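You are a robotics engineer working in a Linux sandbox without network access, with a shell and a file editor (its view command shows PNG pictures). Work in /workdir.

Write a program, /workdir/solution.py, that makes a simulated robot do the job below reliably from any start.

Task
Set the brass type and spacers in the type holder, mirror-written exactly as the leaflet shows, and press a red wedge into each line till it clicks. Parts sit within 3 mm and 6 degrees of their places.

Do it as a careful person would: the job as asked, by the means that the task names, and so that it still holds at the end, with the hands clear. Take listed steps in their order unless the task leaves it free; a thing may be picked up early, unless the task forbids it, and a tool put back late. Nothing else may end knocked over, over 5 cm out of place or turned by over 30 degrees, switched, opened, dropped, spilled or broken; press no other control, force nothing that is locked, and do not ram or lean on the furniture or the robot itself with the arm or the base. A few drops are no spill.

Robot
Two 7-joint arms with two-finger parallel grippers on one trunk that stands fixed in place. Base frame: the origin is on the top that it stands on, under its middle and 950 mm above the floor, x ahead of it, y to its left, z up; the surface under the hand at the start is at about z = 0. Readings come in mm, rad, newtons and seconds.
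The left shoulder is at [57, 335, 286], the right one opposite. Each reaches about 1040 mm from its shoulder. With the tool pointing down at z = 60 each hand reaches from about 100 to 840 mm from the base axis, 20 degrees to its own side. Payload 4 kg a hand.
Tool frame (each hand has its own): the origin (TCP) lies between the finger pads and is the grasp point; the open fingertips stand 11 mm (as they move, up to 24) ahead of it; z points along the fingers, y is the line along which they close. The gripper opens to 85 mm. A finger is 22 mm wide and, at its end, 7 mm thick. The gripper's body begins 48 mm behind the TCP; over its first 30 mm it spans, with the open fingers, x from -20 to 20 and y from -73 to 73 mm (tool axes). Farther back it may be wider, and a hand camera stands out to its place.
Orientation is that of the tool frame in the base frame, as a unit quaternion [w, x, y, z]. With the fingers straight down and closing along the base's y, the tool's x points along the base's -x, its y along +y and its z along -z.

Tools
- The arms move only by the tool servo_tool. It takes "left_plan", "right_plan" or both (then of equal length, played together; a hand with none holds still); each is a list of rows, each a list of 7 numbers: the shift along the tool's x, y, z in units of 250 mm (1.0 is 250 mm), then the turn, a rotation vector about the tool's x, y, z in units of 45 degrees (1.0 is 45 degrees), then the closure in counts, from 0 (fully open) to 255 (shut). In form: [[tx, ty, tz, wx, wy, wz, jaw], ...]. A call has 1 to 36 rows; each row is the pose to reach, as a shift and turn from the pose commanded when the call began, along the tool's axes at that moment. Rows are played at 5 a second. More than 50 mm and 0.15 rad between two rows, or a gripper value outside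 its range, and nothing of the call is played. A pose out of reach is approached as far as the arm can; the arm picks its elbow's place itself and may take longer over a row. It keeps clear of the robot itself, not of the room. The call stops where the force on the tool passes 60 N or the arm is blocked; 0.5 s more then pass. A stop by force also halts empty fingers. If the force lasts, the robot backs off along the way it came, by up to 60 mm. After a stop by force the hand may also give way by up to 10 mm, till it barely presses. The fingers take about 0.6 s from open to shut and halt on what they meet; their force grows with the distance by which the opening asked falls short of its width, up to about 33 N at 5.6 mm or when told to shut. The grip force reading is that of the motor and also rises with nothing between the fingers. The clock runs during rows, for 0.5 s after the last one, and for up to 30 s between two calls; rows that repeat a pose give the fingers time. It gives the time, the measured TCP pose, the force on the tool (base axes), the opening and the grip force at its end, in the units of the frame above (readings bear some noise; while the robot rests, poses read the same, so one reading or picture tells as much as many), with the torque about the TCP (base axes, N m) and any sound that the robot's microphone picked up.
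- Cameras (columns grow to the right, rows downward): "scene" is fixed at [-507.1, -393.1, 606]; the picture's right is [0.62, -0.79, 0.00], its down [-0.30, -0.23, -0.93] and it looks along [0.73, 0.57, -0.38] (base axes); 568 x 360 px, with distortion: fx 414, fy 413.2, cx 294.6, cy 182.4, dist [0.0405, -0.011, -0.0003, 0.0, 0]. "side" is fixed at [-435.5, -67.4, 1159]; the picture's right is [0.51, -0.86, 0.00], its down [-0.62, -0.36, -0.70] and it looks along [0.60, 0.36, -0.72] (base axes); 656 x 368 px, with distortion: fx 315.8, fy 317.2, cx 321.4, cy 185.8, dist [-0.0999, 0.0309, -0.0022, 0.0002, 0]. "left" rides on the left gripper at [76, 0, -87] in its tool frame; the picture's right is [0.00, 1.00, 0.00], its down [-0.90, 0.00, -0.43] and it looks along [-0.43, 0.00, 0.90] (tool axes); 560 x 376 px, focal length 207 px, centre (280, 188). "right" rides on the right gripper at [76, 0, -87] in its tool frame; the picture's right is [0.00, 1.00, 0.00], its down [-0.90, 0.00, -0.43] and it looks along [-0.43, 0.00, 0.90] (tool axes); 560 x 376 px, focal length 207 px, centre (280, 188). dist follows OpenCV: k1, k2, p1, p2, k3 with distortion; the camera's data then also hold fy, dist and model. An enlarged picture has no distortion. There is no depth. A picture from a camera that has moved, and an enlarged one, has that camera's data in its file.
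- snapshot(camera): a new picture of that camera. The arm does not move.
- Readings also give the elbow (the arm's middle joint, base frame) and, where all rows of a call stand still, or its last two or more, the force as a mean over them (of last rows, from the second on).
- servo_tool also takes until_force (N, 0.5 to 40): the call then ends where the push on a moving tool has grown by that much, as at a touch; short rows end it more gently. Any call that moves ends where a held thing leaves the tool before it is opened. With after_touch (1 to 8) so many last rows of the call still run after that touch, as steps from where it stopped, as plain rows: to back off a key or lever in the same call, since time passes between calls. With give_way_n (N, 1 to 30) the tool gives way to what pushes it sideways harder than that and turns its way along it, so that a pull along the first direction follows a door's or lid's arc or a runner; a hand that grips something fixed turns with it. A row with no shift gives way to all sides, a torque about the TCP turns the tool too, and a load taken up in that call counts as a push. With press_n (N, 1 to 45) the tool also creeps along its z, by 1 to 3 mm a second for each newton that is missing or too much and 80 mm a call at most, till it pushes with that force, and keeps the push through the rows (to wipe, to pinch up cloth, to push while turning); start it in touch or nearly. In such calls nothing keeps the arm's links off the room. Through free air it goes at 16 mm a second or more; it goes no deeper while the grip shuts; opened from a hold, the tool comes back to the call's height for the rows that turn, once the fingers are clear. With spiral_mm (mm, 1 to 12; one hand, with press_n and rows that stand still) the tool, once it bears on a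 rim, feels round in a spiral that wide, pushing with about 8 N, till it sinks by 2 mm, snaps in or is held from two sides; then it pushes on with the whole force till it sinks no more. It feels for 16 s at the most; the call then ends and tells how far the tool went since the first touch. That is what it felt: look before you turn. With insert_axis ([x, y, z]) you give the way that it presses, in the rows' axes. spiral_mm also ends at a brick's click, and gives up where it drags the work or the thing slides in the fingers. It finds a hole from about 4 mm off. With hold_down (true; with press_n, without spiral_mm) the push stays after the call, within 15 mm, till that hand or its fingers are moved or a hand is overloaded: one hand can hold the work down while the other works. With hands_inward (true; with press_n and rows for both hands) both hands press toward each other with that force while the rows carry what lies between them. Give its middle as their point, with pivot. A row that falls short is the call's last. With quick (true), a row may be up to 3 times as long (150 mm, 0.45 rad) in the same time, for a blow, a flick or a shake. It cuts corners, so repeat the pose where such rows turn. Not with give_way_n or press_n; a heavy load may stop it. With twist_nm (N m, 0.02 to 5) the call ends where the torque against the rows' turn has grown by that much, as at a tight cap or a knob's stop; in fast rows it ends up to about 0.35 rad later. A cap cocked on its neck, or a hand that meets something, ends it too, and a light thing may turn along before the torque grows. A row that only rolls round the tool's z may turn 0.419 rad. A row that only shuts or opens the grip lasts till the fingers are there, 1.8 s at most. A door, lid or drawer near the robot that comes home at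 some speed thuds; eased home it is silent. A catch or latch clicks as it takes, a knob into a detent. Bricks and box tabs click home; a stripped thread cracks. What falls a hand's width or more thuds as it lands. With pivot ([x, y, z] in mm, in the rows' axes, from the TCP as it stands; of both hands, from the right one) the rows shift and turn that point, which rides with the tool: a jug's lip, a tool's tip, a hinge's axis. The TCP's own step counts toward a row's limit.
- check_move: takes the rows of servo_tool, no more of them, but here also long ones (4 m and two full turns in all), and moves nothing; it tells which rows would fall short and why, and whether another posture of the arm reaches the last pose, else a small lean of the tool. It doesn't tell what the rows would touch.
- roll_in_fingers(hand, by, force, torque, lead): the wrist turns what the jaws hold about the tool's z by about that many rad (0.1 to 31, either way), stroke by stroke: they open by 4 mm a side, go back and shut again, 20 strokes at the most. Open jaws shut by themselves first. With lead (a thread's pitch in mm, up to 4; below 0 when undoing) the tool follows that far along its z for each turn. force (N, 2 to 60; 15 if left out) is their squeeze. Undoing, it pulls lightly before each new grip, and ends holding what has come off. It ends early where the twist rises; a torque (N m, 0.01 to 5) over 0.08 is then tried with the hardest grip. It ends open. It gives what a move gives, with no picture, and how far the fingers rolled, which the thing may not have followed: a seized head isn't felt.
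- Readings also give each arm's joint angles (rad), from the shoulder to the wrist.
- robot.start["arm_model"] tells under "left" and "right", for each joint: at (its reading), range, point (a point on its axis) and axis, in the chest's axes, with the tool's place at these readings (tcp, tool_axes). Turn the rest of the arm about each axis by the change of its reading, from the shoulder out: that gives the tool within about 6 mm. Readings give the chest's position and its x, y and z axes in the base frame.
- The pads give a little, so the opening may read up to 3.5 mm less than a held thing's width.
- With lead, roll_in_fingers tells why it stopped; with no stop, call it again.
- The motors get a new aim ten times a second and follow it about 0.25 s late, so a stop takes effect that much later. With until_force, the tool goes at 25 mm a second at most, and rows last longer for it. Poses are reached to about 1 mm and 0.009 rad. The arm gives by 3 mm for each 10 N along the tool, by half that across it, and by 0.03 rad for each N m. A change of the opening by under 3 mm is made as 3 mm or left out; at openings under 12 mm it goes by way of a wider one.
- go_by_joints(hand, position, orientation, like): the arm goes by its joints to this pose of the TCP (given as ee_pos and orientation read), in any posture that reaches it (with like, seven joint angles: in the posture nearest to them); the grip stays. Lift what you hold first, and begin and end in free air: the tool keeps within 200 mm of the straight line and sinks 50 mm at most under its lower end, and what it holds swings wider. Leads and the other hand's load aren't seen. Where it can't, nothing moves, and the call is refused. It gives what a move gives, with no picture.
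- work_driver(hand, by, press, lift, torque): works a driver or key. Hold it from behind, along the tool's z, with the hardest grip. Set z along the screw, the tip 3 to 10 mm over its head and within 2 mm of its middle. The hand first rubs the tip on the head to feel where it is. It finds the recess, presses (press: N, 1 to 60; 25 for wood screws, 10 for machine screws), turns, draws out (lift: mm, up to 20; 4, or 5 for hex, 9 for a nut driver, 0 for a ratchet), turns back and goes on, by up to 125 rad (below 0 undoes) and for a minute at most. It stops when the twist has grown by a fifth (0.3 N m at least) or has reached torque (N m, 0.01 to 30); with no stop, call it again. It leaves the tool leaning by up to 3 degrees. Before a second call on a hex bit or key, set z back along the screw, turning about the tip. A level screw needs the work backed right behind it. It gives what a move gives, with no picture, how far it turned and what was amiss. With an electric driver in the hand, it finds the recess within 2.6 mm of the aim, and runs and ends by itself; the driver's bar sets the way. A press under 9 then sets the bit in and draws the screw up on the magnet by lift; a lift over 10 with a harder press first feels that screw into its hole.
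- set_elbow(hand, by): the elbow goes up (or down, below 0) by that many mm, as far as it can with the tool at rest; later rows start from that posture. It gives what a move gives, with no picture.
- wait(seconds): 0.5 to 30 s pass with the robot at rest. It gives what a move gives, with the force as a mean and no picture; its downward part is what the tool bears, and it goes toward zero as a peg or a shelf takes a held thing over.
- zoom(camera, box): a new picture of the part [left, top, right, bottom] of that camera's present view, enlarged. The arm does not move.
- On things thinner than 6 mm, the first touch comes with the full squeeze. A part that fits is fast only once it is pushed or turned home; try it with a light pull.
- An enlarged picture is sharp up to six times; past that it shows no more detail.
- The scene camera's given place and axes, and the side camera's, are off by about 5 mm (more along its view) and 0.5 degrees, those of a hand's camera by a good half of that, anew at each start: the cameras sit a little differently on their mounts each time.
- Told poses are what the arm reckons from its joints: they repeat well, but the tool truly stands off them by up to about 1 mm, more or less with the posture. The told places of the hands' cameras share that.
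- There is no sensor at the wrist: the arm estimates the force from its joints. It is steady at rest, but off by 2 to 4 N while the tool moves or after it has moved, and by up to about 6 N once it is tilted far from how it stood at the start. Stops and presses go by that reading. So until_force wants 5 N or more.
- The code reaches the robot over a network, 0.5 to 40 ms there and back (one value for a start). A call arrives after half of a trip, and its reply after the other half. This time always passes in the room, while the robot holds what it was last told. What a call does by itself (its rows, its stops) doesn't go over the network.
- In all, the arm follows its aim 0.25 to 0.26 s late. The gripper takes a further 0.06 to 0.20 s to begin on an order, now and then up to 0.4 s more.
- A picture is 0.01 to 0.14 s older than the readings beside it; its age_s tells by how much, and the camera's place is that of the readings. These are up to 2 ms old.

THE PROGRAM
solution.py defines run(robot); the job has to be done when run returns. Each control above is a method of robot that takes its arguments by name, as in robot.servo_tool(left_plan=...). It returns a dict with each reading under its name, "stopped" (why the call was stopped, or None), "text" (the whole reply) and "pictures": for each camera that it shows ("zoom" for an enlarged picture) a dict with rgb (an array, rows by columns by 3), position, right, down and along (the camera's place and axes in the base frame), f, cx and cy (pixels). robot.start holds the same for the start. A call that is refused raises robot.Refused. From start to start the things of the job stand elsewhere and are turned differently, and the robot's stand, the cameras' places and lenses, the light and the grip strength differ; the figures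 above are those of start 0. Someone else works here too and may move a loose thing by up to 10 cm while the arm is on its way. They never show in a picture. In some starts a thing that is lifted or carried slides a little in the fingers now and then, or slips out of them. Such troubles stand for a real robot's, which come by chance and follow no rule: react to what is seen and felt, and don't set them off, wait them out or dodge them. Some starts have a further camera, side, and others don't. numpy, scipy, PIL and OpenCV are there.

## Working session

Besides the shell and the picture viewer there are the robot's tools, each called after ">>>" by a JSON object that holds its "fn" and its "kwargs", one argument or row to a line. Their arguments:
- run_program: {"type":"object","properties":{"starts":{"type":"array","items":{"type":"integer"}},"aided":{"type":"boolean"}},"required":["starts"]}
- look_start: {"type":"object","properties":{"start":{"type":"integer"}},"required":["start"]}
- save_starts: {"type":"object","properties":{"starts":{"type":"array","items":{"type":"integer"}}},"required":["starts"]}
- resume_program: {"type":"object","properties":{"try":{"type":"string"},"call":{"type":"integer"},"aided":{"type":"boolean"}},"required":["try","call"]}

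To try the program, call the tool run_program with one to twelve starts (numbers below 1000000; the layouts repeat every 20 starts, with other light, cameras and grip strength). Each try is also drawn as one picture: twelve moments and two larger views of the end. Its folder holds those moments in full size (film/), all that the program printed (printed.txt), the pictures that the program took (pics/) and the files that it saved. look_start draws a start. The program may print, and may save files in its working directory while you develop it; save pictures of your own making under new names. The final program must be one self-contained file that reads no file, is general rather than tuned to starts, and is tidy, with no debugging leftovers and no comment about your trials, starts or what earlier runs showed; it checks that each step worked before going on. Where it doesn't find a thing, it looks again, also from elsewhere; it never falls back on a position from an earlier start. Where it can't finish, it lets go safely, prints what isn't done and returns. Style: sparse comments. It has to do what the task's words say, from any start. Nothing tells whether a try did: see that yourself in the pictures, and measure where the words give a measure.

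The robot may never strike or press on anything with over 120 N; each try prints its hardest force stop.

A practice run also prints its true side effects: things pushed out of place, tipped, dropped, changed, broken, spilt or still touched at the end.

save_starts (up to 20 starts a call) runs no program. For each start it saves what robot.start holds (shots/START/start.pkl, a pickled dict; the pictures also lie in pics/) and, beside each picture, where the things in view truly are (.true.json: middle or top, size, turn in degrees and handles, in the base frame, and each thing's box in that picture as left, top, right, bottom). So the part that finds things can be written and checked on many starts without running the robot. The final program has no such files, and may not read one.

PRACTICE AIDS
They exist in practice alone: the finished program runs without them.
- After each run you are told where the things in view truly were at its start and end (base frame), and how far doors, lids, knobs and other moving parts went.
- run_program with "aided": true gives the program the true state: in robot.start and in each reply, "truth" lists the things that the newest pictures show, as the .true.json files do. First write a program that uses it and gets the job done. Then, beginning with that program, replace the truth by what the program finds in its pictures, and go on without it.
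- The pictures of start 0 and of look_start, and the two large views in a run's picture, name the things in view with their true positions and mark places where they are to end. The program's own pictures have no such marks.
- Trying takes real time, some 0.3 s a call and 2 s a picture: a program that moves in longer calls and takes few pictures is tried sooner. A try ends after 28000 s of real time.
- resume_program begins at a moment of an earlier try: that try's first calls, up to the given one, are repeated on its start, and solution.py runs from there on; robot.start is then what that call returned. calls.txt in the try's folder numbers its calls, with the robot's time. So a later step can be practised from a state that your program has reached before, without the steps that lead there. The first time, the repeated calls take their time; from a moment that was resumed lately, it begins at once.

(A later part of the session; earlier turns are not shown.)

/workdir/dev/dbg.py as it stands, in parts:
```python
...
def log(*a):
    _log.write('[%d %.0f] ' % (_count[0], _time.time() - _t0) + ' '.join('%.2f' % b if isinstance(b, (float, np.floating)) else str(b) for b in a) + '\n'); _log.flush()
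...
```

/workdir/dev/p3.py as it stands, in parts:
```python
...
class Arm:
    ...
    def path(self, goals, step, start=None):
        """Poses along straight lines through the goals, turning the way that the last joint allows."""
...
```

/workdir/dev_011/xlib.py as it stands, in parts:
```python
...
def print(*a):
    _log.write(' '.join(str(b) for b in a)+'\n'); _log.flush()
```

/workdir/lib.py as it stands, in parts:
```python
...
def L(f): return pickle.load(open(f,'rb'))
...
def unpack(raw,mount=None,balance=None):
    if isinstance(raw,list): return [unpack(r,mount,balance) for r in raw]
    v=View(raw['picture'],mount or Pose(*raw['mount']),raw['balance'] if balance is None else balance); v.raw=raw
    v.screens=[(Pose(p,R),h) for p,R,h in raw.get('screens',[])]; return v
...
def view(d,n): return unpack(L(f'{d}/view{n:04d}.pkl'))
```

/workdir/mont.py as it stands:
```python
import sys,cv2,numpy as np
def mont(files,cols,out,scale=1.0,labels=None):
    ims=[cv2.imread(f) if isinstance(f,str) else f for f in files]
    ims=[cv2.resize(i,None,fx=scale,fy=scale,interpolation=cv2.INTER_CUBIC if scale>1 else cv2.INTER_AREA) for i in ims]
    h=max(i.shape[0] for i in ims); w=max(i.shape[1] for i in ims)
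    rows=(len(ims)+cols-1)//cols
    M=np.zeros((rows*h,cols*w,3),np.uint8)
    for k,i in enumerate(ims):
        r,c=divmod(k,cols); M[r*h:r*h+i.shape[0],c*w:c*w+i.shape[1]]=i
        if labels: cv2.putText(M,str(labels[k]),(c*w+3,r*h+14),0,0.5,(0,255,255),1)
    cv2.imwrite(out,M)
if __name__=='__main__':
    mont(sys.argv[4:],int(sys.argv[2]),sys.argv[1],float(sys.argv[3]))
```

>>> {"fn": "run_program", "kwargs": {
  "starts": [28,33,34,35,22,39]
}}

```text
start 28: the program ran to its end; ended at 1167 s after 793 calls; force stops 0; side effects: none; picture: runs/012_start28/film.png
truly, at the start (base frame, mm): type holder middle [294.0, 96.0, 13.0], turned -92.0 degrees; brass letter u middle [209.0, -122.0, 8.0], turned 176.0 degrees; brass letter r middle [348.0, -265.0, 21.0], turned -90.0 degrees; brass letter b middle [410.0, -23.0, 12.0], turned -95.0 degrees; brass letter a middle [394.0, -99.0, 21.0], turned 113.0 degrees; brass letter n middle [348.0, -105.0, 21.0], turned -90.0 degrees; brass letter i middle [200.0, -44.0, 5.0], turned 96.0 degrees; brass letter s middle [323.0, -28.0, 12.0], turned 91.0 degrees; brass letter m middle [395.0, -265.0, 21.0], turned -90.0 degrees; brass letter o middle [404.0, -190.0, 21.0], turned 66.0 degrees; wide spacer middle [301.0, -265.0, 19.0], turned -90.0 degrees; brass letter t middle [301.0, -105.0, 21.0], turned -90.0 degrees; brass letter o middle [348.0, -185.0, 21.0], turned -90.0 degrees; brass letter m middle [348.0, -65.0, 21.0], turned -90.0 degrees; brass letter o middle [348.0, -225.0, 21.0], turned -90.0 degrees; thin spacer middle [301.0, -225.0, 19.0], turned -90.0 degrees
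truly, at the end (base frame, mm): type holder middle [294.0, 96.0, 13.0], turned -92.0 degrees; brass letter u middle [315.0, 23.0, 28.0], turned -92.0 degrees; brass letter r middle [316.0, 39.0, 28.0], turned -92.0 degrees; brass letter b middle [316.0, 56.0, 28.0], turned -92.0 degrees; brass letter a middle [317.0, 74.0, 28.0], turned -92.0 degrees; brass letter n middle [318.0, 90.0, 28.0], turned -92.0 degrees; brass letter i middle [318.0, 102.0, 28.0], turned 88.0 degrees; brass letter s middle [318.0, 115.0, 28.0], turned -92.0 degrees; brass letter m middle [319.0, 132.0, 28.0], turned -92.0 degrees; brass letter o middle [319.0, 151.0, 28.0], turned 88.0 degrees; wide spacer middle [268.0, 29.0, 26.0], turned -92.0 degrees; brass letter t middle [268.0, 50.0, 28.0], turned -92.0 degrees; brass letter o middle [268.0, 67.0, 28.0], turned -92.0 degrees; brass letter m middle [269.0, 86.0, 28.0], turned -92.0 degrees; brass letter o middle [270.0, 105.0, 28.0], turned -92.0 degrees; thin spacer middle [270.0, 118.0, 26.0], turned -92.0 degrees
Both lines are set and their wedges have clicked.

start 33: the program ran to its end; ended at 886 s after 565 calls; force stops 0; side effects: none; picture: runs/012_start33/film.png
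truly, at the start (base frame, mm): type holder middle [303.0, 191.0, 13.0], turned -89.0 degrees; brass letter u middle [254.0, -24.0, 21.0], turned 104.0 degrees; brass letter r middle [344.0, -61.0, 21.0], turned -88.0 degrees; brass letter b middle [297.0, -88.0, 21.0], turned -92.0 degrees; brass letter a middle [356.0, 78.0, 11.0], turned -2.0 degrees; brass letter n middle [339.0, -10.0, 21.0], turned -89.0 degrees; brass letter i middle [396.0, -24.0, 21.0], turned -78.0 degrees; brass letter s middle [301.0, 25.0, 21.0], turned -90.0 degrees; brass letter m middle [396.0, -175.0, 21.0], turned -90.0 degrees; brass letter o middle [253.0, -173.0, 21.0], turned -24.0 degrees; wide spacer middle [302.0, -175.0, 19.0], turned -90.0 degrees; brass letter t middle [387.0, 20.0, 21.0], turned 156.0 degrees; brass letter o middle [349.0, -95.0, 21.0], turned -90.0 degrees; brass letter m middle [348.0, 25.0, 21.0], turned -90.0 degrees; brass letter o middle [250.0, -100.0, 21.0], turned 20.0 degrees; thin spacer middle [302.0, -135.0, 19.0], turned -90.0 degrees
truly, at the end (base frame, mm): type holder middle [303.0, 191.0, 13.0], turned -89.0 degrees; brass letter u middle [328.0, 119.0, 28.0], turned -89.0 degrees; brass letter r middle [328.0, 136.0, 28.0], turned -89.0 degrees; brass letter b middle [328.0, 153.0, 28.0], turned -89.0 degrees; brass letter a middle [328.0, 170.0, 28.0], turned -89.0 degrees; brass letter n middle [327.0, 187.0, 28.0], turned -89.0 degrees; brass letter i middle [327.0, 199.0, 28.0], turned -89.0 degrees; brass letter s middle [327.0, 211.0, 28.0], turned -89.0 degrees; brass letter m middle [327.0, 229.0, 28.0], turned -89.0 degrees; brass letter o middle [326.0, 248.0, 28.0], turned -89.0 degrees; wide spacer middle [302.0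, -175.0, 19.0], turned -90.0 degrees; brass letter t middle [387.0, 20.0, 21.0], turned 156.0 degrees; brass letter o middle [349.0, -95.0, 21.0], turned -90.0 degrees; brass letter m middle [348.0, 25.0, 21.0], turned -90.0 degrees; brass letter o middle [250.0, -100.0, 21.0], turned 20.0 degrees; thin spacer middle [302.0, -135.0, 19.0], turned -90.0 degrees
Not done: the wedge could not be set in line 1; line 1 still lacks wedge; line 2 still lacks wide T O M O thin 2 wide wedge

start 34: the program ran to its end; ended at 955 s after 735 calls; force stops 0; side effects: none; picture: runs/012_start34/film.png
truly, at the start (base frame, mm): type holder middle [300.0, 240.0, 13.0], turned -90.0 degrees; brass letter u middle [397.0, 131.0, 12.0], turned -55.0 degrees; brass letter r middle [353.0, -118.0, 21.0], turned -89.0 degrees; brass letter b middle [396.0, 43.0, 21.0], turned -89.0 degrees; brass letter a middle [395.0, 83.0, 21.0], turned -89.0 degrees; brass letter n middle [349.0, 42.0, 21.0], turned -89.0 degrees; brass letter i middle [398.0, -37.0, 21.0], turned -89.0 degrees; brass letter s middle [301.0, 80.0, 21.0], turned -89.0 degrees; brass letter m middle [400.0, -117.0, 21.0], turned -89.0 degrees; brass letter o middle [212.0, 92.0, 15.0], turned -82.0 degrees; wide spacer middle [258.0, -81.0, 19.0], turned 118.0 degrees; brass letter t middle [302.0, 40.0, 21.0], turned -89.0 degrees; brass letter o middle [347.0, 8.0, 21.0], turned -179.0 degrees; brass letter m middle [348.0, 82.0, 21.0], turned -89.0 degrees; brass letter o middle [352.0, -78.0, 21.0], turned -89.0 degrees; thin spacer middle [343.0, 123.0, 10.0], turned 62.0 degrees
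truly, at the end (base frame, mm): type holder middle [300.0, 240.0, 13.0], turned -90.0 degrees; brass letter u middle [324.0, 168.0, 28.0], turned -90.0 degrees; brass letter r middle [324.0, 184.0, 28.0], turned -90.0 degrees; brass letter b middle [324.0, 201.0, 28.0], turned -90.0 degrees; brass letter a middle [324.0, 219.0, 28.0], turned -90.0 degrees; brass letter n middle [324.0, 235.0, 28.0], turned -90.0 degrees; brass letter i middle [324.0, 247.0, 28.0], turned -90.0 degrees; brass letter s middle [324.0, 260.0, 28.0], turned -90.0 degrees; brass letter m middle [324.0, 277.0, 28.0], turned -90.0 degrees; brass letter o middle [276.0, 248.0, 28.0], turned -90.0 degrees; wide spacer middle [276.0, 173.0, 26.0], turned 90.0 degrees; brass letter t middle [276.0, 194.0, 28.0], turned -90.0 degrees; brass letter o middle [324.0, 296.0, 28.0], turned 90.0 degrees; brass letter m middle [276.0, 229.0, 28.0], turned -90.0 degrees; brass letter o middle [276.0, 210.0, 28.0], turned -90.0 degrees; thin spacer middle [276.0, 261.0, 26.0], turned -90.0 degrees
Not done: the wedge could not be set in line 2; line 2 still lacks wedge

start 35: the program ran to its end; ended at 701 s after 517 calls; force stops 0; side effects: none; picture: runs/012_start35/film.png
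truly, at the start (base frame, mm): type holder middle [350.0, 190.0, 13.0], turned -90.0 degrees; brass letter u middle [351.0, -45.0, 21.0], turned -90.0 degrees; brass letter r middle [398.0, -165.0, 21.0], turned -90.0 degrees; brass letter b middle [452.0, 29.0, 21.0], turned -45.0 degrees; brass letter a middle [393.0, 28.0, 21.0], turned 169.0 degrees; brass letter n middle [398.0, -5.0, 21.0], turned -90.0 degrees; brass letter i middle [400.0, 74.0, 12.0], turned 136.0 degrees; brass letter s middle [263.0, 12.0, 15.0], turned 73.0 degrees; brass letter m middle [295.0, -159.0, 21.0], turned 107.0 degrees; brass letter o middle [398.0, -45.0, 21.0], turned -90.0 degrees; wide spacer middle [351.0, -165.0, 19.0], turned -90.0 degrees; brass letter t middle [250.0, -56.0, 11.0], turned 62.0 degrees; brass letter o middle [398.0, -85.0, 21.0], turned -90.0 degrees; brass letter m middle [309.0, -5.0, 21.0], turned -87.0 degrees; brass letter o middle [398.0, -125.0, 21.0], turned -90.0 degrees; thin spacer middle [355.0, 44.0, 19.0], turned 119.0 degrees
truly, at the end (base frame, mm): type holder middle [350.0, 190.0, 13.0], turned -90.0 degrees; brass letter u middle [374.0, 118.0, 28.0], turned -90.0 degrees; brass letter r middle [374.0, 134.0, 28.0], turned -90.0 degrees; brass letter b middle [374.0, 151.0, 28.0], turned -90.0 degrees; brass letter a middle [374.0, 169.0, 28.0], turned -90.0 degrees; brass letter n middle [374.0, 185.0, 28.0], turned -90.0 degrees; brass letter i middle [374.0, 197.0, 28.0], turned 90.0 degrees; brass letter s middle [374.0, 210.0, 28.0], turned -90.0 degrees; brass letter m middle [476.0, 205.0, 12.0], turned -13.0 degrees; brass letter o middle [398.0, -45.0, 21.0], turned -90.0 degrees; wide spacer middle [351.0, -165.0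, 19.0], turned -90.0 degrees; brass letter t middle [250.0, -56.0, 11.0], turned 62.0 degrees; brass letter o middle [398.0, -85.0, 21.0], turned -90.0 degrees; brass letter m middle [374.0, 227.0, 28.0], turned -90.0 degrees; brass letter o middle [487.0, 179.0, 12.0], turned 60.0 degrees; thin spacer middle [355.0, 44.0, 19.0], turned 119.0 degrees
Not done: the wedge could not be set in line 1; line 1 still lacks wedge; line 2 still lacks wide T O M O thin 2 wide wedge

start 22: the program ran to its end; ended at 747 s after 539 calls; force stops 0; side effects: none; picture: runs/012_start22/film.png
truly, at the start (base frame, mm): type holder middle [368.0, 294.0, 13.0], turned -86.0 degrees; brass letter u middle [351.0, 55.0, 21.0], turned -90.0 degrees; brass letter r middle [398.0, -65.0, 21.0], turned -90.0 degrees; brass letter b middle [446.0, 95.0, 21.0], turned -90.0 degrees; brass letter a middle [446.0, 135.0, 21.0], turned -90.0 degrees; brass letter n middle [398.0, 95.0, 21.0], turned -90.0 degrees; brass letter i middle [310.0, -17.0, 21.0], turned -4.0 degrees; brass letter s middle [402.0, 59.0, 21.0], turned 64.0 degrees; brass letter m middle [445.0, -65.0, 21.0], turned -90.0 degrees; brass letter o middle [410.0, 134.0, 21.0], turned 12.0 degrees; wide spacer middle [351.0, -65.0, 19.0], turned -90.0 degrees; brass letter t middle [307.0, 176.0, 12.0], turned -92.0 degrees; brass letter o middle [313.0, -66.0, 21.0], turned -122.0 degrees; brass letter m middle [259.0, 161.0, 10.0], turned -45.0 degrees; brass letter o middle [398.0, -25.0, 21.0], turned -90.0 degrees; thin spacer middle [351.0, -25.0, 19.0], turned -90.0 degrees
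truly, at the end (base frame, mm): type holder middle [368.0, 294.0, 13.0], turned -86.0 degrees; brass letter u middle [397.0, 223.0, 28.0], turned -86.0 degrees; brass letter r middle [396.0, 240.0, 28.0], turned -86.0 degrees; brass letter b middle [394.0, 257.0, 28.0], turned -86.0 degrees; brass letter a middle [393.0, 275.0, 28.0], turned -86.0 degrees; brass letter n middle [392.0, 291.0, 28.0], turned -86.0 degrees; brass letter i middle [391.0, 303.0, 28.0], turned -86.0 degrees; brass letter s middle [390.0, 315.0, 28.0], turned -86.0 degrees; brass letter m middle [389.0, 333.0, 28.0], turned -86.0 degrees; brass letter o middle [410.0, 134.0, 21.0], turned 12.0 degrees; wide spacer middle [351.0, -65.0, 19.0], turned -90.0 degrees; brass letter t middle [307.0, 176.0, 12.0], turned -92.0 degrees; brass letter o middle [387.0, 352.0, 28.0], turned 94.0 degrees; brass letter m middle [259.0, 161.0, 10.0], turned -45.0 degrees; brass letter o middle [398.0, -25.0, 21.0], turned -90.0 degrees; thin spacer middle [351.0, -25.0, 19.0], turned -90.0 degrees
Not done: the wedge could not be set in line 1; line 1 still lacks wedge; line 2 still lacks wide T O M O thin 2 wide wedge

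start 39: the program ran to its end; ended at 894 s after 596 calls; force stops 0; side effects: none; picture: runs/012_start39/film.png
truly, at the start (base frame, mm): type holder middle [300.0, 96.0, 13.0], turned -90.0 degrees; brass letter u middle [310.0, -112.0, 21.0], turned 18.0 degrees; brass letter r middle [365.0, -227.0, 21.0], turned -45.0 degrees; brass letter b middle [382.0, -20.0, 12.0], turned -40.0 degrees; brass letter a middle [408.0, -71.0, 21.0], turned -92.0 degrees; brass letter n middle [360.0, -110.0, 21.0], turned -92.0 degrees; brass letter i middle [404.0, -191.0, 21.0], turned -92.0 degrees; brass letter s middle [314.0, -68.0, 21.0], turned -92.0 degrees; brass letter m middle [299.0, -221.0, 21.0], turned -10.0 degrees; brass letter o middle [359.0, -150.0, 21.0], turned -92.0 degrees; wide spacer middle [267.0, -267.0, 19.0], turned 79.0 degrees; brass letter t middle [309.0, -27.0, 12.0], turned -85.0 degrees; brass letter o middle [357.0, -189.0, 21.0], turned -92.0 degrees; brass letter m middle [361.0, -70.0, 21.0], turned -92.0 degrees; brass letter o middle [216.0, -166.0, 12.0], turned -77.0 degrees; thin spacer middle [273.0, -118.0, 19.0], turned 73.0 degrees
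truly, at the end (base frame, mm): type holder middle [300.0, 96.0, 13.0], turned -90.0 degrees; brass letter u middle [323.0, 23.0, 28.0], turned -90.0 degrees; brass letter r middle [323.0, 40.0, 28.0], turned -90.0 degrees; brass letter b middle [323.0, 57.0, 28.0], turned -90.0 degrees; brass letter a middle [324.0, 75.0, 28.0], turned -90.0 degrees; brass letter n middle [324.0, 91.0, 28.0], turned -90.0 degrees; brass letter i middle [324.0, 103.0, 28.0], turned -90.0 degrees; brass letter s middle [324.0, 115.0, 28.0], turned -90.0 degrees; brass letter m middle [299.0, -221.0, 21.0], turned -10.0 degrees; brass letter o middle [359.0, -149.0, 21.0], turned -92.0 degrees; wide spacer middle [267.0, -267.0, 19.0], turned 79.0 degrees; brass letter t middle [309.0, -27.0, 12.0], turned -85.0 degrees; brass letter o middle [357.0, -189.0, 21.0], turned -92.0 degrees; brass letter m middle [324.0, 133.0, 28.0], turned -90.0 degrees; brass letter o middle [324.0, 152.0, 28.0], turned -90.0 degrees; thin spacer middle [273.0, -118.0, 19.0], turned 73.0 degrees
Not done: the wedge could not be set in line 1; line 1 still lacks wedge; line 2 still lacks wide T O M O thin 2 wide wedge
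```

```bash
cd /workdir; for s in 33 35 22 39; do echo "## $s"; awk '/===== wedge/{f=1} f' runs/012_start$s/log.txt | grep -vE "channel|hold |slid|closed|  found" | head -24 | cut -c1-165; done
```

```text
## 33
[258 650] ===== wedge
[267 660]   examined wedge sc 63 m 0.71 at [412.2  72.6   6.4] up [-1. -0. -0.] lean 1 low -0.6 yaw 0 True
[267 664] plan wedge 63.85 ('[ 2.4   0.   -0.35] [127.3   0.  127.3]', 191, 30.0) [427.  207.    6.9] [ 80.2  61.5 -80.2]
[269 675] hover wedge sc 81 m 0.85 at [411.8  73.1   6.4] up [-1. -0. -0.] lean 1 low -0.6 yaw 1 shift [-0.41  0.5  -0.  ] 0.12
[277 696] put [ 0.14  0.09 -0.52] [ 0.9 -0.1  1.3]
[279 699] ===== wedge
[288 726]   examined wedge sc 68 m 0.71 at [217.1 -63.2  10.8] up [-0.9  0.5  0. ] lean 28 low -0.2 yaw -89 True
[288 727] plan wedge 76.03 ('[-2.95 -4.13  0.  ] [75.7 58.1 58.1]', 83, 30.3) [207.  172.    6.9] [ 58.1  75.7 -58.1]
[290 745] hover wedge sc 59 m 0.72 at [216.7 -62.9  10.8] up [-0.9  0.5  0. ] lean 28 low -0.2 yaw -89 shift [-0.42  0.33 -0.  ] -0.14
[299 768] put [-0.    0.18  7.99] [ 1.3 -0.3  0.3]
[301 771] ===== wedge
[310 789]   examined wedge sc 63 m 0.67 at [426.8 206.3   6.3] up [-1.  0. -0.] lean 1 low -0.8 yaw -105 True
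[310 792] plan wedge 47.04 ('[3.91 0.   1.64] [  -0. -125.   -0.]', 62, 30.0) [427.   207.    10.65] [ -0.  -0. -90.]
[312 809] hover wedge sc 44 m 0.60 at [426.7 206.8   6.3] up [ 1. -0. -0.] lean 1 low -0.8 yaw 75 shift [-0.08  0.5  -0.  ] -0.15
[321 837] put [-0.01  0.49 -0.68] [ 0.4 -0.1 -2.1]
[323 841] ===== wedge
[337 895]   examined wedge sc 52 m 0.61 at [425.4 225.5   6.7] up [-1. -0. -0.] lean 1 low -0.5 yaw 80 False
[345 925]   examined wedge sc 65 m 0.69 at [425.5 225.8   6. ] up [-1. -0. -0.] lean 1 low -1.1 yaw 80 True
[345 928] plan wedge 64.24 ('[-0.1   0.    0.35] [ 0. 90.  0.]', 147, 30.0) [427.  207.    6.9] [ 80.2  61.5 -80.2]
[347 945] hover wedge sc 67 m 0.81 at [425.7 226.1   6. ] up [-1. -0. -0.] lean 1 low -1.1 yaw 80 shift [ 0.21  0.27 -0.  ] -0.14
[356 968] put [0.57 0.3  0.11] [-0.1 -0.2  2.1]
[358 970] ===== wedge
[367 993]   examined wedge sc 68 m 0.71 at [213.8 168.1  10.7] up [-0.9 -0.  -0.5] lean 32 low -0.7 yaw -90 True
[367 993] plan wedge 69.19 ('[-0.45  0.    3.98] [109.6   0.  142.8]', 132, 30.0) [427.  162.    6.9] [ 58.1  75.7 -58.1]
## 35
[224 558] ===== wedge
[233 578]   examined wedge sc 70 m 0.76 at [307.5  75.    6.6] up [-1. -0. -0.] lean 0 low -0.4 yaw 100 True
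[233 579] plan wedge 66.29 ('[2.4  0.   0.35] [ 0. 90.  0.]', 191, 30.0) [475.  160.    6.9] [ 90.7  52.4 -90.7]
[235 593] hover wedge sc 66 m 0.80 at [307.3  75.1   6.6] up [-1. -0. -0.] lean 0 low -0.4 yaw 100 shift [-0.23  0.16 -0.  ] -0.12
[243 610] put [ 0.16  0.25 -0.06] [0.6 0.2 1.7]
[245 613] ===== wedge
[255 631]   examined wedge sc 60 m 0.69 at [267.7  80.    6.6] up [-1. -0.  0.] lean 0 low -0.4 yaw 94 True
[255 632] plan wedge 77.54 ('[ 2.4   0.   11.65] [127.3   0.  127.3]', 86, 30.0) [475.  245.    6.9] [ 69.3  69.3 -69.3]
[258 642] hover wedge sc 62 m 0.72 at [267.7  79.8   6.6] up [-1. -0.  0.] lean 0 low -0.4 yaw 95 shift [-0.07 -0.18 -0.  ] 0.10
[267 662] put [-0.03  0.09 -0.74] [0.3 1.  0.9]
[269 665] ===== wedge
[278 676]   examined wedge sc 70 m 0.75 at [475.3 158.9   7. ] up [-1. -0. -0.] lean 1 low -0.1 yaw -120 True
[278 677] plan wedge 44.20 ('[1.41 0.   1.64] [  -0. -125.   -0.]', 99, 30.0) [475.   160.    10.65] [ -0.  -0. -90.]
[280 685] hover wedge sc 30 m 0.51 at [474.8 158.2   7. ] up [ 1.  0. -0.] lean 1 low -0.1 yaw 60 shift [-0.53 -0.68 -0.  ] -0.07
[289 714] put [ 0.04 -0.22  0.02] [-0.1 -2.   1. ]
[291 717] ===== wedge
[303 753]   examined wedge sc 28 m 0.51 at [476.5 158.1  10.7] up [0. 0. 1.] lean 0 low 0.0 yaw -96 True
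[303 753] plan wedge 3.82 ('[-5.3   0.    1.15] [180.   0.   0.]', 119, 29.0) None
[305 770] hover wedge sc 40 m 0.65 at [476.2 158.3  10.7] up [0. 0. 1.] lean 0 low 0.0 yaw -96 shift [-0.27  0.21 -0.  ] -0.20
[315 796] lowered [-1.66  0.2   0.09] [0.9 4.3 3.1]
[318 802] SET wedge 0.50 [0.97 0.19 0.  ] [ 0.   0.  -0.1]
[318 802] ===== wedge
[320 808] touch [0.41 0.15 0.44] [0.4 1.6 0.5]
[326 816] ===== wedge
## 22
[189 484] ===== wedge
[198 511]   examined wedge sc 79 m 0.79 at [400.   11.1  15.6] up [-1.  0. -0.] lean 0 low 8.6 yaw 26 True
[198 515] plan wedge 52.47 ('[ 6.41  0.   -0.36] [  -0. -125.   -0.]', 45, 30.0) [493.   311.    10.65] [ -0.  -0. -90.]
[200 540] hover wedge sc 38 m 0.56 at [400.3  10.9  15.6] up [ 1. -0. -0.] lean 0 low 8.6 yaw -155 shift [ 0.32 -0.22 -0.  ] -0.08
[208 557] put [-0.45 -0.1  -0.75] [ 2.4  2.4 -1.4]
[210 559] ===== wedge
[230 603]   examined wedge sc 40 m 0.61 at [489.9 307.   11. ] up [0. 0. 1.] lean 0 low 0.3 yaw -89 True
[230 603] plan wedge 3.82 ('[-5.3   0.    1.15] [180.   0.   0.]', 119, 29.0) None
[232 607] hover wedge sc 40 m 0.65 at [489.8 307.1  11. ] up [0. 0. 1.] lean 0 low 0.3 yaw -88 shift [-0.04  0.03 -0.  ] 0.39
[240 620] lowered [-0.67 -0.35 -0.3 ] [ 1.8  3.6 -0.1]
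[243 623] SET wedge 0.40 [-0.39 -0.18  0.32] [ 0.   0.  -1.1]
[243 623] ===== wedge
[245 628] touch [ 0.38  0.46 -0.52] [0.4 2.1 0.3]
[251 636] ===== wedge
[260 654]   examined wedge sc 44 m 0.73 at [385.1 368.8  28.2] up [ 0.1 -0.   1. ] lean 5 low 17.2 yaw -86 True
[262 675] touch [ 0.1  -0.51 -0.11] [0.5 1.5 1.1]
[268 687] ===== wedge
[277 712]   examined wedge sc 40 m 0.70 at [385.4 368.9  28.1] up [0.1 0.  1. ] lean 5 low 17.1 yaw -86 True
[279 734] touch [0.03 0.46 0.14] [1.  1.2 1.8]
[285 743] ===== wedge
[294 763]   examined wedge sc 44 m 0.73 at [385.3 369.1  27.9] up [0.1 0.  1. ] lean 5 low 16.9 yaw -86 True
[296 784] touch [0.28 0.35 0.08] [1.2 2.1 2. ]
[302 792] ===== wedge
[311 813]   examined wedge sc 38 m 0.68 at [385.3 368.6  28.2] up [ 0.1 -0.   1. ] lean 6 low 17.1 yaw -86 True
## 39
[260 637] ===== wedge
[269 660]   examined wedge sc 52 m 0.62 at [ 253.6 -224.3   15. ] up [ 1. -0. -0.] lean 1 low 8.0 yaw 77 True
[269 660] plan wedge 63.91 ('[ 0.1   0.   -0.35] [ -0. -90.  -0.]', 147, 30.0) [425.  107.    6.9] [ 58.1 -75.7  58.1]
[271 677] hover wedge sc 76 m 0.82 at [ 253.9 -224.2   15. ] up [ 1. -0. -0.] lean 1 low 8.0 yaw 77 shift [0.26 0.13 0.  ] -0.49
[279 699] put [ 0.3  -0.35 -0.54] [1.6 2.5 0.3]
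[281 702] ===== wedge
[290 731]   examined wedge sc 65 m 0.72 at [217.7 -96.2   5.9] up [ 1.  0. -0.] lean 1 low -1.1 yaw -83 True
[290 732] plan wedge 70.99 ('[0.1 0.5 0. ] [ 69.3 -69.3 -69.3]', 145, 30.3) [425.   62.    6.9] [ 58.1 -75.7  58.1]
[292 754] hover wedge sc 67 m 0.78 at [217.6 -96.4   5.9] up [ 1.  0. -0.] lean 1 low -1.1 yaw -83 shift [-0.04 -0.26 -0.  ] -0.25
[300 781] put [-0.1  -0.08 -0.24] [-0.1  1.4 -0.9]
[302 785] ===== wedge
[311 808]   examined wedge sc 58 m 0.64 at [426.  105.8   6.1] up [ 1. -0. -0.] lean 1 low -1.1 yaw 75 True
[311 811] plan wedge 46.24 ('[3.91 0.   1.64] [  -0. -125.   -0.]', 62, 30.0) [425.   107.    10.65] [ -0.  -0. -90.]
[313 828] hover wedge sc 57 m 0.69 at [426.  105.7   6.1] up [ 1. -0. -0.] lean 1 low -1.1 yaw 75 shift [-0.01 -0.11 -0.  ] -0.02
[322 858] put [-0.19 -0.14 -0.22] [2.4 0.9 2.8]
[324 862] ===== wedge
[336 896]   examined wedge sc 46 m 0.61 at [426.4 127.6   6.4] up [-1. -0. -0.] lean 1 low -0.7 yaw 100 False
[344 925]   examined wedge sc 51 m 0.64 at [426.2 127.8   6. ] up [-1. -0. -0.] lean 2 low -1.3 yaw 100 True
[344 929] plan wedge 65.25 ('[-0.1   0.    0.35] [ 0. 90.  0.]', 147, 30.0) [425.  107.    6.9] [ 80.2  61.5 -80.2]
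[346 945] hover wedge sc 68 m 0.82 at [426.4 128.1   6. ] up [-1. -0. -0.] lean 2 low -1.3 yaw 99 shift [ 0.17  0.22 -0.  ] -0.54
[354 968] put [ 0.32  0.28 -0.07] [0.6 0.7 2.4]
[356 971] ===== wedge
[365 990]   examined wedge sc 68 m 0.71 at [425.7  60.9   6.5] up [-1.  0. -0.] lean 1 low -0.6 yaw -105 True
[365 993] plan wedge 45.01 ('[1.41 0.   1.64] [  -0. -125.   -0.]', 99, 30.0) [425.    62.    10.65] [ -0.  -0. -90.]
```

```bash
cd /workdir; for s in 33 35 22 39 34 28; do echo "## $s"; grep -A6 -E "plan wedge.*10.65\]" runs/012_start$s/log.txt | grep -E "plan|hold|put|closed" | cut -c1-150; grep -A10 -E "plan wedge.*10.65\]" runs/012_start$s/log.txt | grep -E "examined" | cut -c1-120; done; grep -E "^31[0-9] |^32[0-3] " runs/012_start33/moves.txt | cut -c1-170
```

```text
## 33
[310 792] plan wedge 47.04 ('[3.91 0.   1.64] [  -0. -125.   -0.]', 62, 30.0) [427.   207.    10.65] [ -0.  -0. -90.]
[315 813] closed 20.80 21.00 0.00 [ 0.1   0.31 -0.24] [ 1.  -1.1 -1.2]
[319 832] hold 0.85 0.65 [-2.1   0.02 -7.83] [-0. -1. -0.] across 1.13 gap 20.80
[321 837] put [-0.01  0.49 -0.68] [ 0.4 -0.1 -2.1]
[388 1050] plan wedge 46.92 ('[3.91 0.   1.64] [  -0. -125.   -0.]', 62, 30.0) [427.   207.    10.65] [ -0.  -0. -90.]
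[393 1073] closed 21.10 21.00 0.30 [-0.08 -0.12 -0.22] [ 1.1 -0.3 -2.4]
[397 1091] hold 0.86 0.60 [-2.42  0.01 -8.21] [-0. -1. -0.] across 0.99 gap 20.80
[399 1095] put [-0.25  0.08 -0.41] [ 1.3  0.4 -3.9]
[447 1234] plan wedge 46.19 ('[1.41 0.   1.64] [  -0. -125.   -0.]', 99, 30.0) [427.   162.    10.65] [ -0.  -0. -90.]
[452 1245] closed 21.10 21.00 0.30 [ 0.12 -0.01  0.34] [-0.1  0.  -1.4]
[455 1259] hold 0.82 0.61 [-2.97 -0.   -7.91] [-0.  -1.6 -0. ] across 0.22 gap 21.10
[457 1263] put [ 0.13 -0.2  -0.35] [ 1.   0.5 -3. ]
[337 895]   examined wedge sc 52 m 0.61 at [425.4 225.5   6.7] up [-1. -0. -0.] lean 1 low -0.5 yaw 80 False
[345 925]   examined wedge sc 65 m 0.69 at [425.5 225.8   6. ] up [-1. -0. -0.] lean 1 low -1.1 yaw 80 True
[418 1154]   examined wedge sc 47 m 0.61 at [426.7 226.5   6.5] up [-1. -0. -0.] lean 2 low -0.8 yaw 93 False
[426 1174]   examined wedge sc 46 m 0.60 at [426.9 226.8   6.1] up [-1. -0. -0.] lean 2 low -1.4 yaw 93 True
[473 1327]   examined wedge sc 32 m 0.54 at [429.9 159.6  10.9] up [0. 0. 1.] lean 1 low 0.2 yaw -93 True
## 35
[278 677] plan wedge 44.20 ('[1.41 0.   1.64] [  -0. -125.   -0.]', 99, 30.0) [475.   160.    10.65] [ -0.  -0. -90.]
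[283 690] closed 20.70 21.00 0.00 [ 0.18 -0.68  0.32] [ 0.1 -1.2  0.8]
[287 709] hold 0.88 0.56 [-2.58  0.   -8.87] [ 0.  -0.4  0. ] across 0.79 gap 20.70
[289 714] put [ 0.04 -0.22  0.02] [-0.1 -2.   1. ]
[303 753]   examined wedge sc 28 m 0.51 at [476.5 158.1  10.7] up [0. 0. 1.] lean 0 low 0.0 yaw -96 True
## 22
[198 515] plan wedge 52.47 ('[ 6.41  0.   -0.36] [  -0. -125.   -0.]', 45, 30.0) [493.   311.    10.65] [ -0.  -0. -90.]
[203 543] closed 20.80 21.00 0.00 [ 0.34 -0.57 -0.04] [ 0.   1.8 -0.2]
[206 552] hold 0.84 0.61 [-2.53  0.04 -7.48] [-0.  -1.5 -0. ] across 0.56 gap 20.80
[208 557] put [-0.45 -0.1  -0.75] [ 2.4  2.4 -1.4]
[327 866] plan wedge 49.98 ('[ 6.41  0.   -0.36] [  -0. -125.   -0.]', 45, 30.0) [493.   311.    10.65] [ -0.  -0. -90.]
[332 889] closed 20.80 21.00 0.00 [ 0.23  0.08 -0.12] [-0.4  2.9  1.3]
[335 904] hold 0.81 0.58 [-2.84  0.06 -7.47] [-0.  -1.6 -0. ] across 0.29 gap 20.80
[337 909] put [-0.06 -0.08 -1.01] [ 0.7  1.1 -2.2]
[230 603]   examined wedge sc 40 m 0.61 at [489.9 307.   11. ] up [0. 0. 1.] lean 0 low 0.3 yaw -89 True
[353 956]   examined wedge sc 46 m 0.65 at [493.  307.9  11. ] up [0. 0. 1.] lean 0 low 0.3 yaw -90 True
## 39
[311 811] plan wedge 46.24 ('[3.91 0.   1.64] [  -0. -125.   -0.]', 62, 30.0) [425.   107.    10.65] [ -0.  -0. -90.]
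[316 832] closed 21.20 21.00 0.50 [-0.37 -0.07  0.08] [ 3.9 -1.3  1.2]
[320 853] hold 0.87 0.59 [-2.25  0.01 -8.2 ] [-0.  -1.4 -0. ] across 1.11 gap 20.70
[322 858] put [-0.19 -0.14 -0.22] [2.4 0.9 2.8]
[365 993] plan wedge 45.01 ('[1.41 0.   1.64] [  -0. -125.   -0.]', 99, 30.0) [425.    62.    10.65] [ -0.  -0. -90.]
[370 1005] closed 20.70 21.00 0.00 [ 0.25  0.13 -0.13] [2.8 1.4 2.4]
[374 1024] hold 0.88 0.66 [-2.44 -0.   -7.82] [-0.  -1.7 -0. ] across 0.61 gap 20.70
[376 1029] put [-0.16  0.39 -0.4 ] [ 3.2 -0.5  0.2]
[419 1139] plan wedge 46.17 ('[3.91 0.   1.64] [  -0. -125.   -0.]', 62, 30.0) [425.   107.    10.65] [ -0.  -0. -90.]
[424 1163] closed 21.20 21.00 0.50 [-0.41  0.05 -0.34] [2.8 2.6 2.6]
[449 1218] plan wedge 46.07 ('[3.91 0.   1.64] [  -0. -125.   -0.]', 62, 30.0) [425.   107.    10.65] [ -0.  -0. -90.]
[454 1229] closed 21.20 21.00 0.50 [-0.56 -0.31  0.25] [3.  1.8 0.7]
[458 1247] hold 0.82 0.58 [-2.99 -0.03 -7.96] [-0.  -1.3 -0. ] across 0.32 gap 21.20
[460 1250] put [-0.18 -0.43 -0.13] [1.4 3.3 1.1]
[522 1485] plan wedge 46.00 ('[3.91 0.   1.64] [  -0. -125.   -0.]', 62, 30.0) [425.   107.    10.65] [ -0.  -0. -90.]
[527 1512] closed 21.20 21.00 0.50 [ 0.01 -0.47 -0.15] [3.  1.6 3.7]
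[531 1533] hold 0.86 0.58 [-2.39  0.   -8.26] [ 0.  -1.6  0. ] across 1.01 gap 21.20
[533 1538] put [ 0.06  0.1  -1.03] [4.4 2.6 0.4]
[336 896]   examined wedge sc 46 m 0.61 at [426.4 127.6   6.4] up [-1. -0. -0.] lean 1 low -0.7 yaw 100 False
[344 925]   examined wedge sc 51 m 0.64 at [426.2 127.8   6. ] up [-1. -0. -0.] lean 2 low -1.3 yaw 100 True
[390 1059]   examined wedge sc 48 m 0.62 at [423.9  82.3   6. ] up [-1. -0. -0.] lean 1 low -1.2 yaw 90 False
[398 1075]   examined wedge sc 54 m 0.64 at [424.   82.4   6.2] up [-1. -0. -0.] lean 1 low -1.0 yaw 90 True
[474 1287]   examined wedge sc 45 m 0.60 at [427.3 127.    6. ] up [-1. -0. -0.] lean 2 low -1.3 yaw 94 False
[482 1319]   examined wedge sc 43 m 0.58 at [427.1 127.1   6.5] up [-1. -0. -0.] lean 2 low -0.8 yaw 94 True
[547 1568]   examined wedge sc 38 m 0.59 at [422.7 100.8  10.4] up [0. 0. 1.] lean 0 low -0.3 yaw -87 True
## 34
## 28
[706 2115] plan wedge 60.70 ('[ 6.41  0.   -0.36] [  -0. -125.   -0.]', 45, 30.0) [415.   111.    10.65] [ -0.  -0. -90.]
[711 2143] closed 20.70 21.00 0.00 [-1.43 -0.18 -0.2 ] [-1.1 -0.4  0.5]
[715 2166] hold 0.84 0.58 [-0.54  0.03 -7.88] [-0.  -1.2  0. ] across 2.61 gap 20.70
[717 2171] put [ 0.39 -0.17 -0.32] [-1.6 -2.3 -2.9]
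[731 2200]   examined wedge sc 47 m 0.66 at [412.9 108.8  10.5] up [0. 0. 1.] lean 0 low -0.2 yaw -89 True
311 servo_tool 11 t 458.3 p [422.1, 191.4, 52.3] F [0.8, 0.2, -0.9] w 29.7 j [0.693, 0.796, -0.134, 1.874, 0.773, 0.997, 0.429] el [294.2, 142.9, 580.9] 
313 servo_tool 1 t 459.1 p [422.0, 191.6, 42.6] F [0.0, 0.6, -1.8] w 30.0 j [0.696, 0.817, -0.127, 1.876, 0.782, 0.979, 0.414] el [298.1, 138.0, 575.0] 
314 servo_tool 1 t 460.2 p [422.0, 191.5, 29.8] F [1.1, -1.3, -1.6] w 29.7 j [0.703, 0.846, -0.12, 1.876, 0.798, 0.955, 0.391] el [302.9, 131.1, 565.1] 
315 servo_tool 1 t 461.3 p [421.9, 191.6, 29.8] F [1.0, -1.1, -1.2] w 20.8 j [0.703, 0.846, -0.12, 1.876, 0.796, 0.955, 0.391] el [302.9, 131.1, 565.1] 
316 servo_tool 1 t 462.0 p [422.0, 192.3, 53.6] F [0.7, -0.7, -2.3] w 20.8 j [0.689, 0.791, -0.136, 1.878, 0.773, 0.997, 0.431] el [293.8, 144.1, 582.0] 
317 servo_tool 25 t 467.6 p [418.8, 191.2, 73.1] F [0.2, 0.2, -2.7] w 20.8 j [1.576, 1.004, 1.098, 2.086, -0.332, 0.564, -1.393] el [67.1, -28.1, 507.1] 
318 servo_tool 10 t 470.1 p [427.0, 183.2, 40.1] F [2.0, -0.4, -2.8] w 20.8 j [1.405, 1.422, 1.173, 1.51, -0.382, 1.323, -1.868] el [137.9, -80.0, 341.8] 
320 servo_tool 1 t 471.1 p [427.0, 180.9, 40.0] F [1.1, 1.2, -2.3] w 20.8 j [1.407, 1.436, 1.173, 1.491, -0.375, 1.342, -1.878] el [137.0, -80.9, 337.1] 
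321 servo_tool 4 t 472.4 p [426.9, 181.3, 33.0] F [0.4, -0.1, -2.1] w 20.8 j [1.405, 1.447, 1.166, 1.489, -0.382, 1.335, -1.883] el [138.0, -81.1, 332.0] 
322 servo_tool 1 t 473.4 p [426.9, 181.3, 33.0] F [0.5, 0.0, -1.8] w 28.1 j [1.405, 1.447, 1.166, 1.489, -0.382, 1.335, -1.883] el [138.0, -81.1, 332.0] 
323 servo_tool 2 t 474.3 p [427.1, 181.0, 63.7] F [1.4, -0.7, -2.9] w 28.1 j [1.412, 1.395, 1.192, 1.503, -0.346, 1.358, -1.861] el [135.1, -79.1, 353.9] 
```

```bash
cd /workdir; python - <<'E'
from lib import *
ims=[view('runs/012_start33',n).raw['picture']['rgb'][...,::-1] for n in (312,319)]+[view('runs/012_start35',n).raw['picture']['rgb'][...,::-1] for n in (287,)]
f=sorted(glob.glob('runs/012_start35/view03[01]*'))
print(f)
ims.append(unpack(L('runs/012_start35/view0312.pkl') if os.path.exists('runs/012_start35/view0312.pkl') else L(f[-2])).raw['picture']['rgb'][...,::-1])
mont(ims,2,'v/a.png',1.1)
E
```

```text
['runs/012_start35/view0301.pkl', 'runs/012_start35/view0303.pkl', 'runs/012_start35/view0305.pkl', 'runs/012_start35/view0311.pkl', 'runs/012_start35/view0313.pkl', 'runs/012_start35/view0318.pkl']
```

View /workdir/v/a.png

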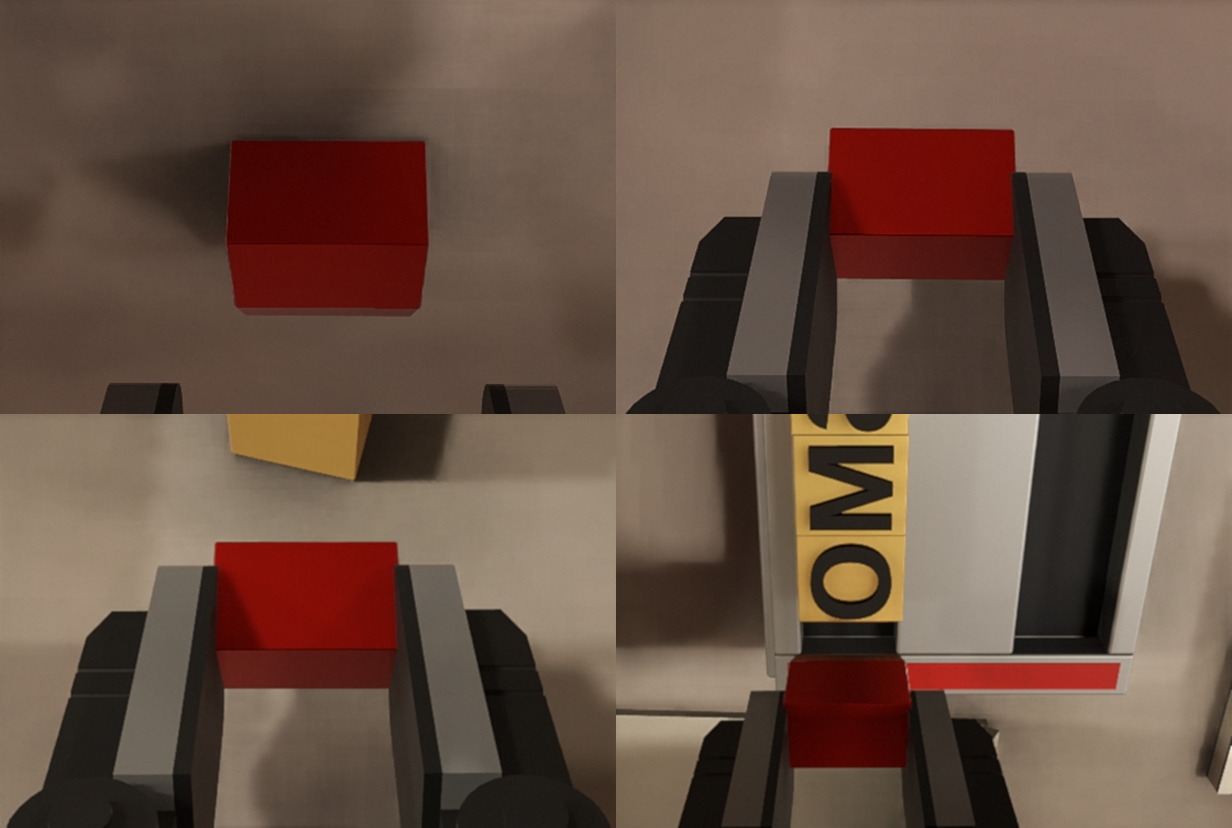

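```bash
cd /workdir; cat > holds.py <<'E'
import sys,re,numpy as np
for d in sys.argv[1:]:
    name='';print('##',d)
    for l in open(d+'/log.txt'):
        if ' plan ' in l: name=l.split()[3]
        m=re.search(r'hold (\S+) (\S+) \[(.*?)\] \[(.*?)\] across (\S+)',l)
        if m:
            p=np.array(m[3].split(),float); r=np.array(m[4].split(),float)
            if name!='wedge' and (np.linalg.norm(p)>2.5 or np.abs(r).max()>2.5 or float(m[1])<0.6 or float(m[5])>1.2): print(name,l.strip()[:110])
        elif re.search('LOST|MISHAP|TRAVEL|TEXT|holder [0-9]|Error',l) and 'snap' not in l: print(l.strip()[:150])
E
python holds.py runs/012*; grep -h "SET" runs/012*/log.txt | awk '{n=$4; if(!(n in lo)||$5<lo[n])lo[n]=$5} END{for(k in lo)printf "%s %s; ",k,lo[k]}'; echo; grep still runs/012_start28/log.txt | awk '{printf "%s %s; ",$4,$5}'
```

```text
## runs/012_start22
[6 18] holder 0.84 [368. 296.   0.] -84.00
I [141 397] hold 0.57 0.57 [-0.2  -0.27  0.07] [ 0.   1.1 -0. ] across 0.34 gap 20.80
[391 1044] MISHAP File "solution.py", line 1568, in insert
[444 1146] MISHAP File "solution.py", line 1568, in insert
[467 1201] MISHAP File "solution.py", line 1548, in line_up
## runs/012_start28
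[5 14] holder 0.89 [290.  96.   0.] -92.00
U [113 436] hold 0.76 0.76 [ 0.93 -0.12 -1.12] [ 0.  -1.8  0. ] across 1.27 gap 20.70
I [221 633] hold 0.25 0.42 [8.19 0.   0.46] [ -0.  -10.1   0. ] across 5.40 gap 20.70
I [245 693] hold 0.82 0.82 [-0.53 -0.09  0.94] [0.  3.8 0. ] across 1.08 gap 20.70
I [269 760] hold 0.83 0.83 [ 0.63  0.03 -0.03] [-0.   3.1 -0. ] across 0.59 gap 20.70
## runs/012_start33
[6 18] holder 0.86 [302. 192.   0.] -88.00
## runs/012_start34
[5 13] holder 0.82 [298. 240.   0.] -88.00
wide [378 1047] hold 0.45 0.45 [-0.08 -1.52 -0.89] [0.2 0.  0. ] across 0.12 gap 26.80
[393 1071] MISHAP File "solution.py", line 1452, in pick
## runs/012_start35
[5 14] holder 0.87 [350. 190.   0.] -88.00
## runs/012_start39
[5 15] holder 0.87 [300.  92.   0.] -92.00
[83 306] TEXT ['stopped in row 12 (left hand): the held thing left the tool; the commanded pose is now the measured one']
[84 308] LOST R 0.00 [332.51  -3.56  68.2 ]
[85 309] MISHAP File "solution.py", line 1203, in go
R [107 364] hold 0.55 0.55 [ 0.24  0.4  -0.84] [0.1 0.  0. ] across 0.33 gap 17.20
R [128 393] hold 0.46 0.46 [-0.41  0.24 -0.55] [-0.   0.5 -0. ] across 0.25 gap 20.70
B [142 416] hold 0.61 0.61 [-1.97  0.51 -0.96] [-0.1  1.5 -0. ] across 1.27 gap 20.70
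N [170 458] hold 0.58 0.58 [-0.13  0.31 -0.21] [-0.   0.3  0. ] across 0.31 gap 20.70
I [184 481] hold 0.63 0.63 [ 1.52  0.16 -0.25] [-0.   2.1 -0. ] across 1.44 gap 20.70
I [190 492] hold 0.59 0.59 [0.13 0.17 0.53] [-0.   0.2  0. ] across 0.22 gap 20.70
[203 514] TEXT ['stopped in row 2 (left hand): the held thing left the tool; the commanded pose is now the measured one']
[204 515] LOST S 0.00 [315.07 -64.8   46.5 ]
[205 516] MISHAP File "solution.py", line 1203, in go
S [226 576] hold 0.40 0.40 [ 0.16  0.58 -0.78] [-0.1  0.2  0. ] across 0.80 gap 20.70
[426 1169] TEXT ['stopped in row 15 (left hand): the held thing left the tool; the commanded pose is now the measured one']
[427 1170] LOST wedge 0.00 [425.56 104.48  55.47]
[428 1171] MISHAP File "solution.py", line 1203, in go
[505 1433] MISHAP File "solution.py", line 1452, in pick
[555 1586] MISHAP File "solution.py", line 1548, in line_up
wedge 0.40; N 0.71; A 0.75; O 0.75; B 0.79; R 0.78; S 0.77; T 0.74; U 0.69; wide 0.59; I 0.83; 2 0.78; thin 0.67; M 0.77; 
U 0.72; R 0.65; B 0.65; A 0.63; N 0.70; I 0.65; S 0.63; M 0.63; O 0.68; wedge 0.70; wide 0.70; T 0.69; O 0.66; M 0.67; O 0.69; thin 0.70; 2 0.76; wide 0.73; wedge 0.73; 
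```

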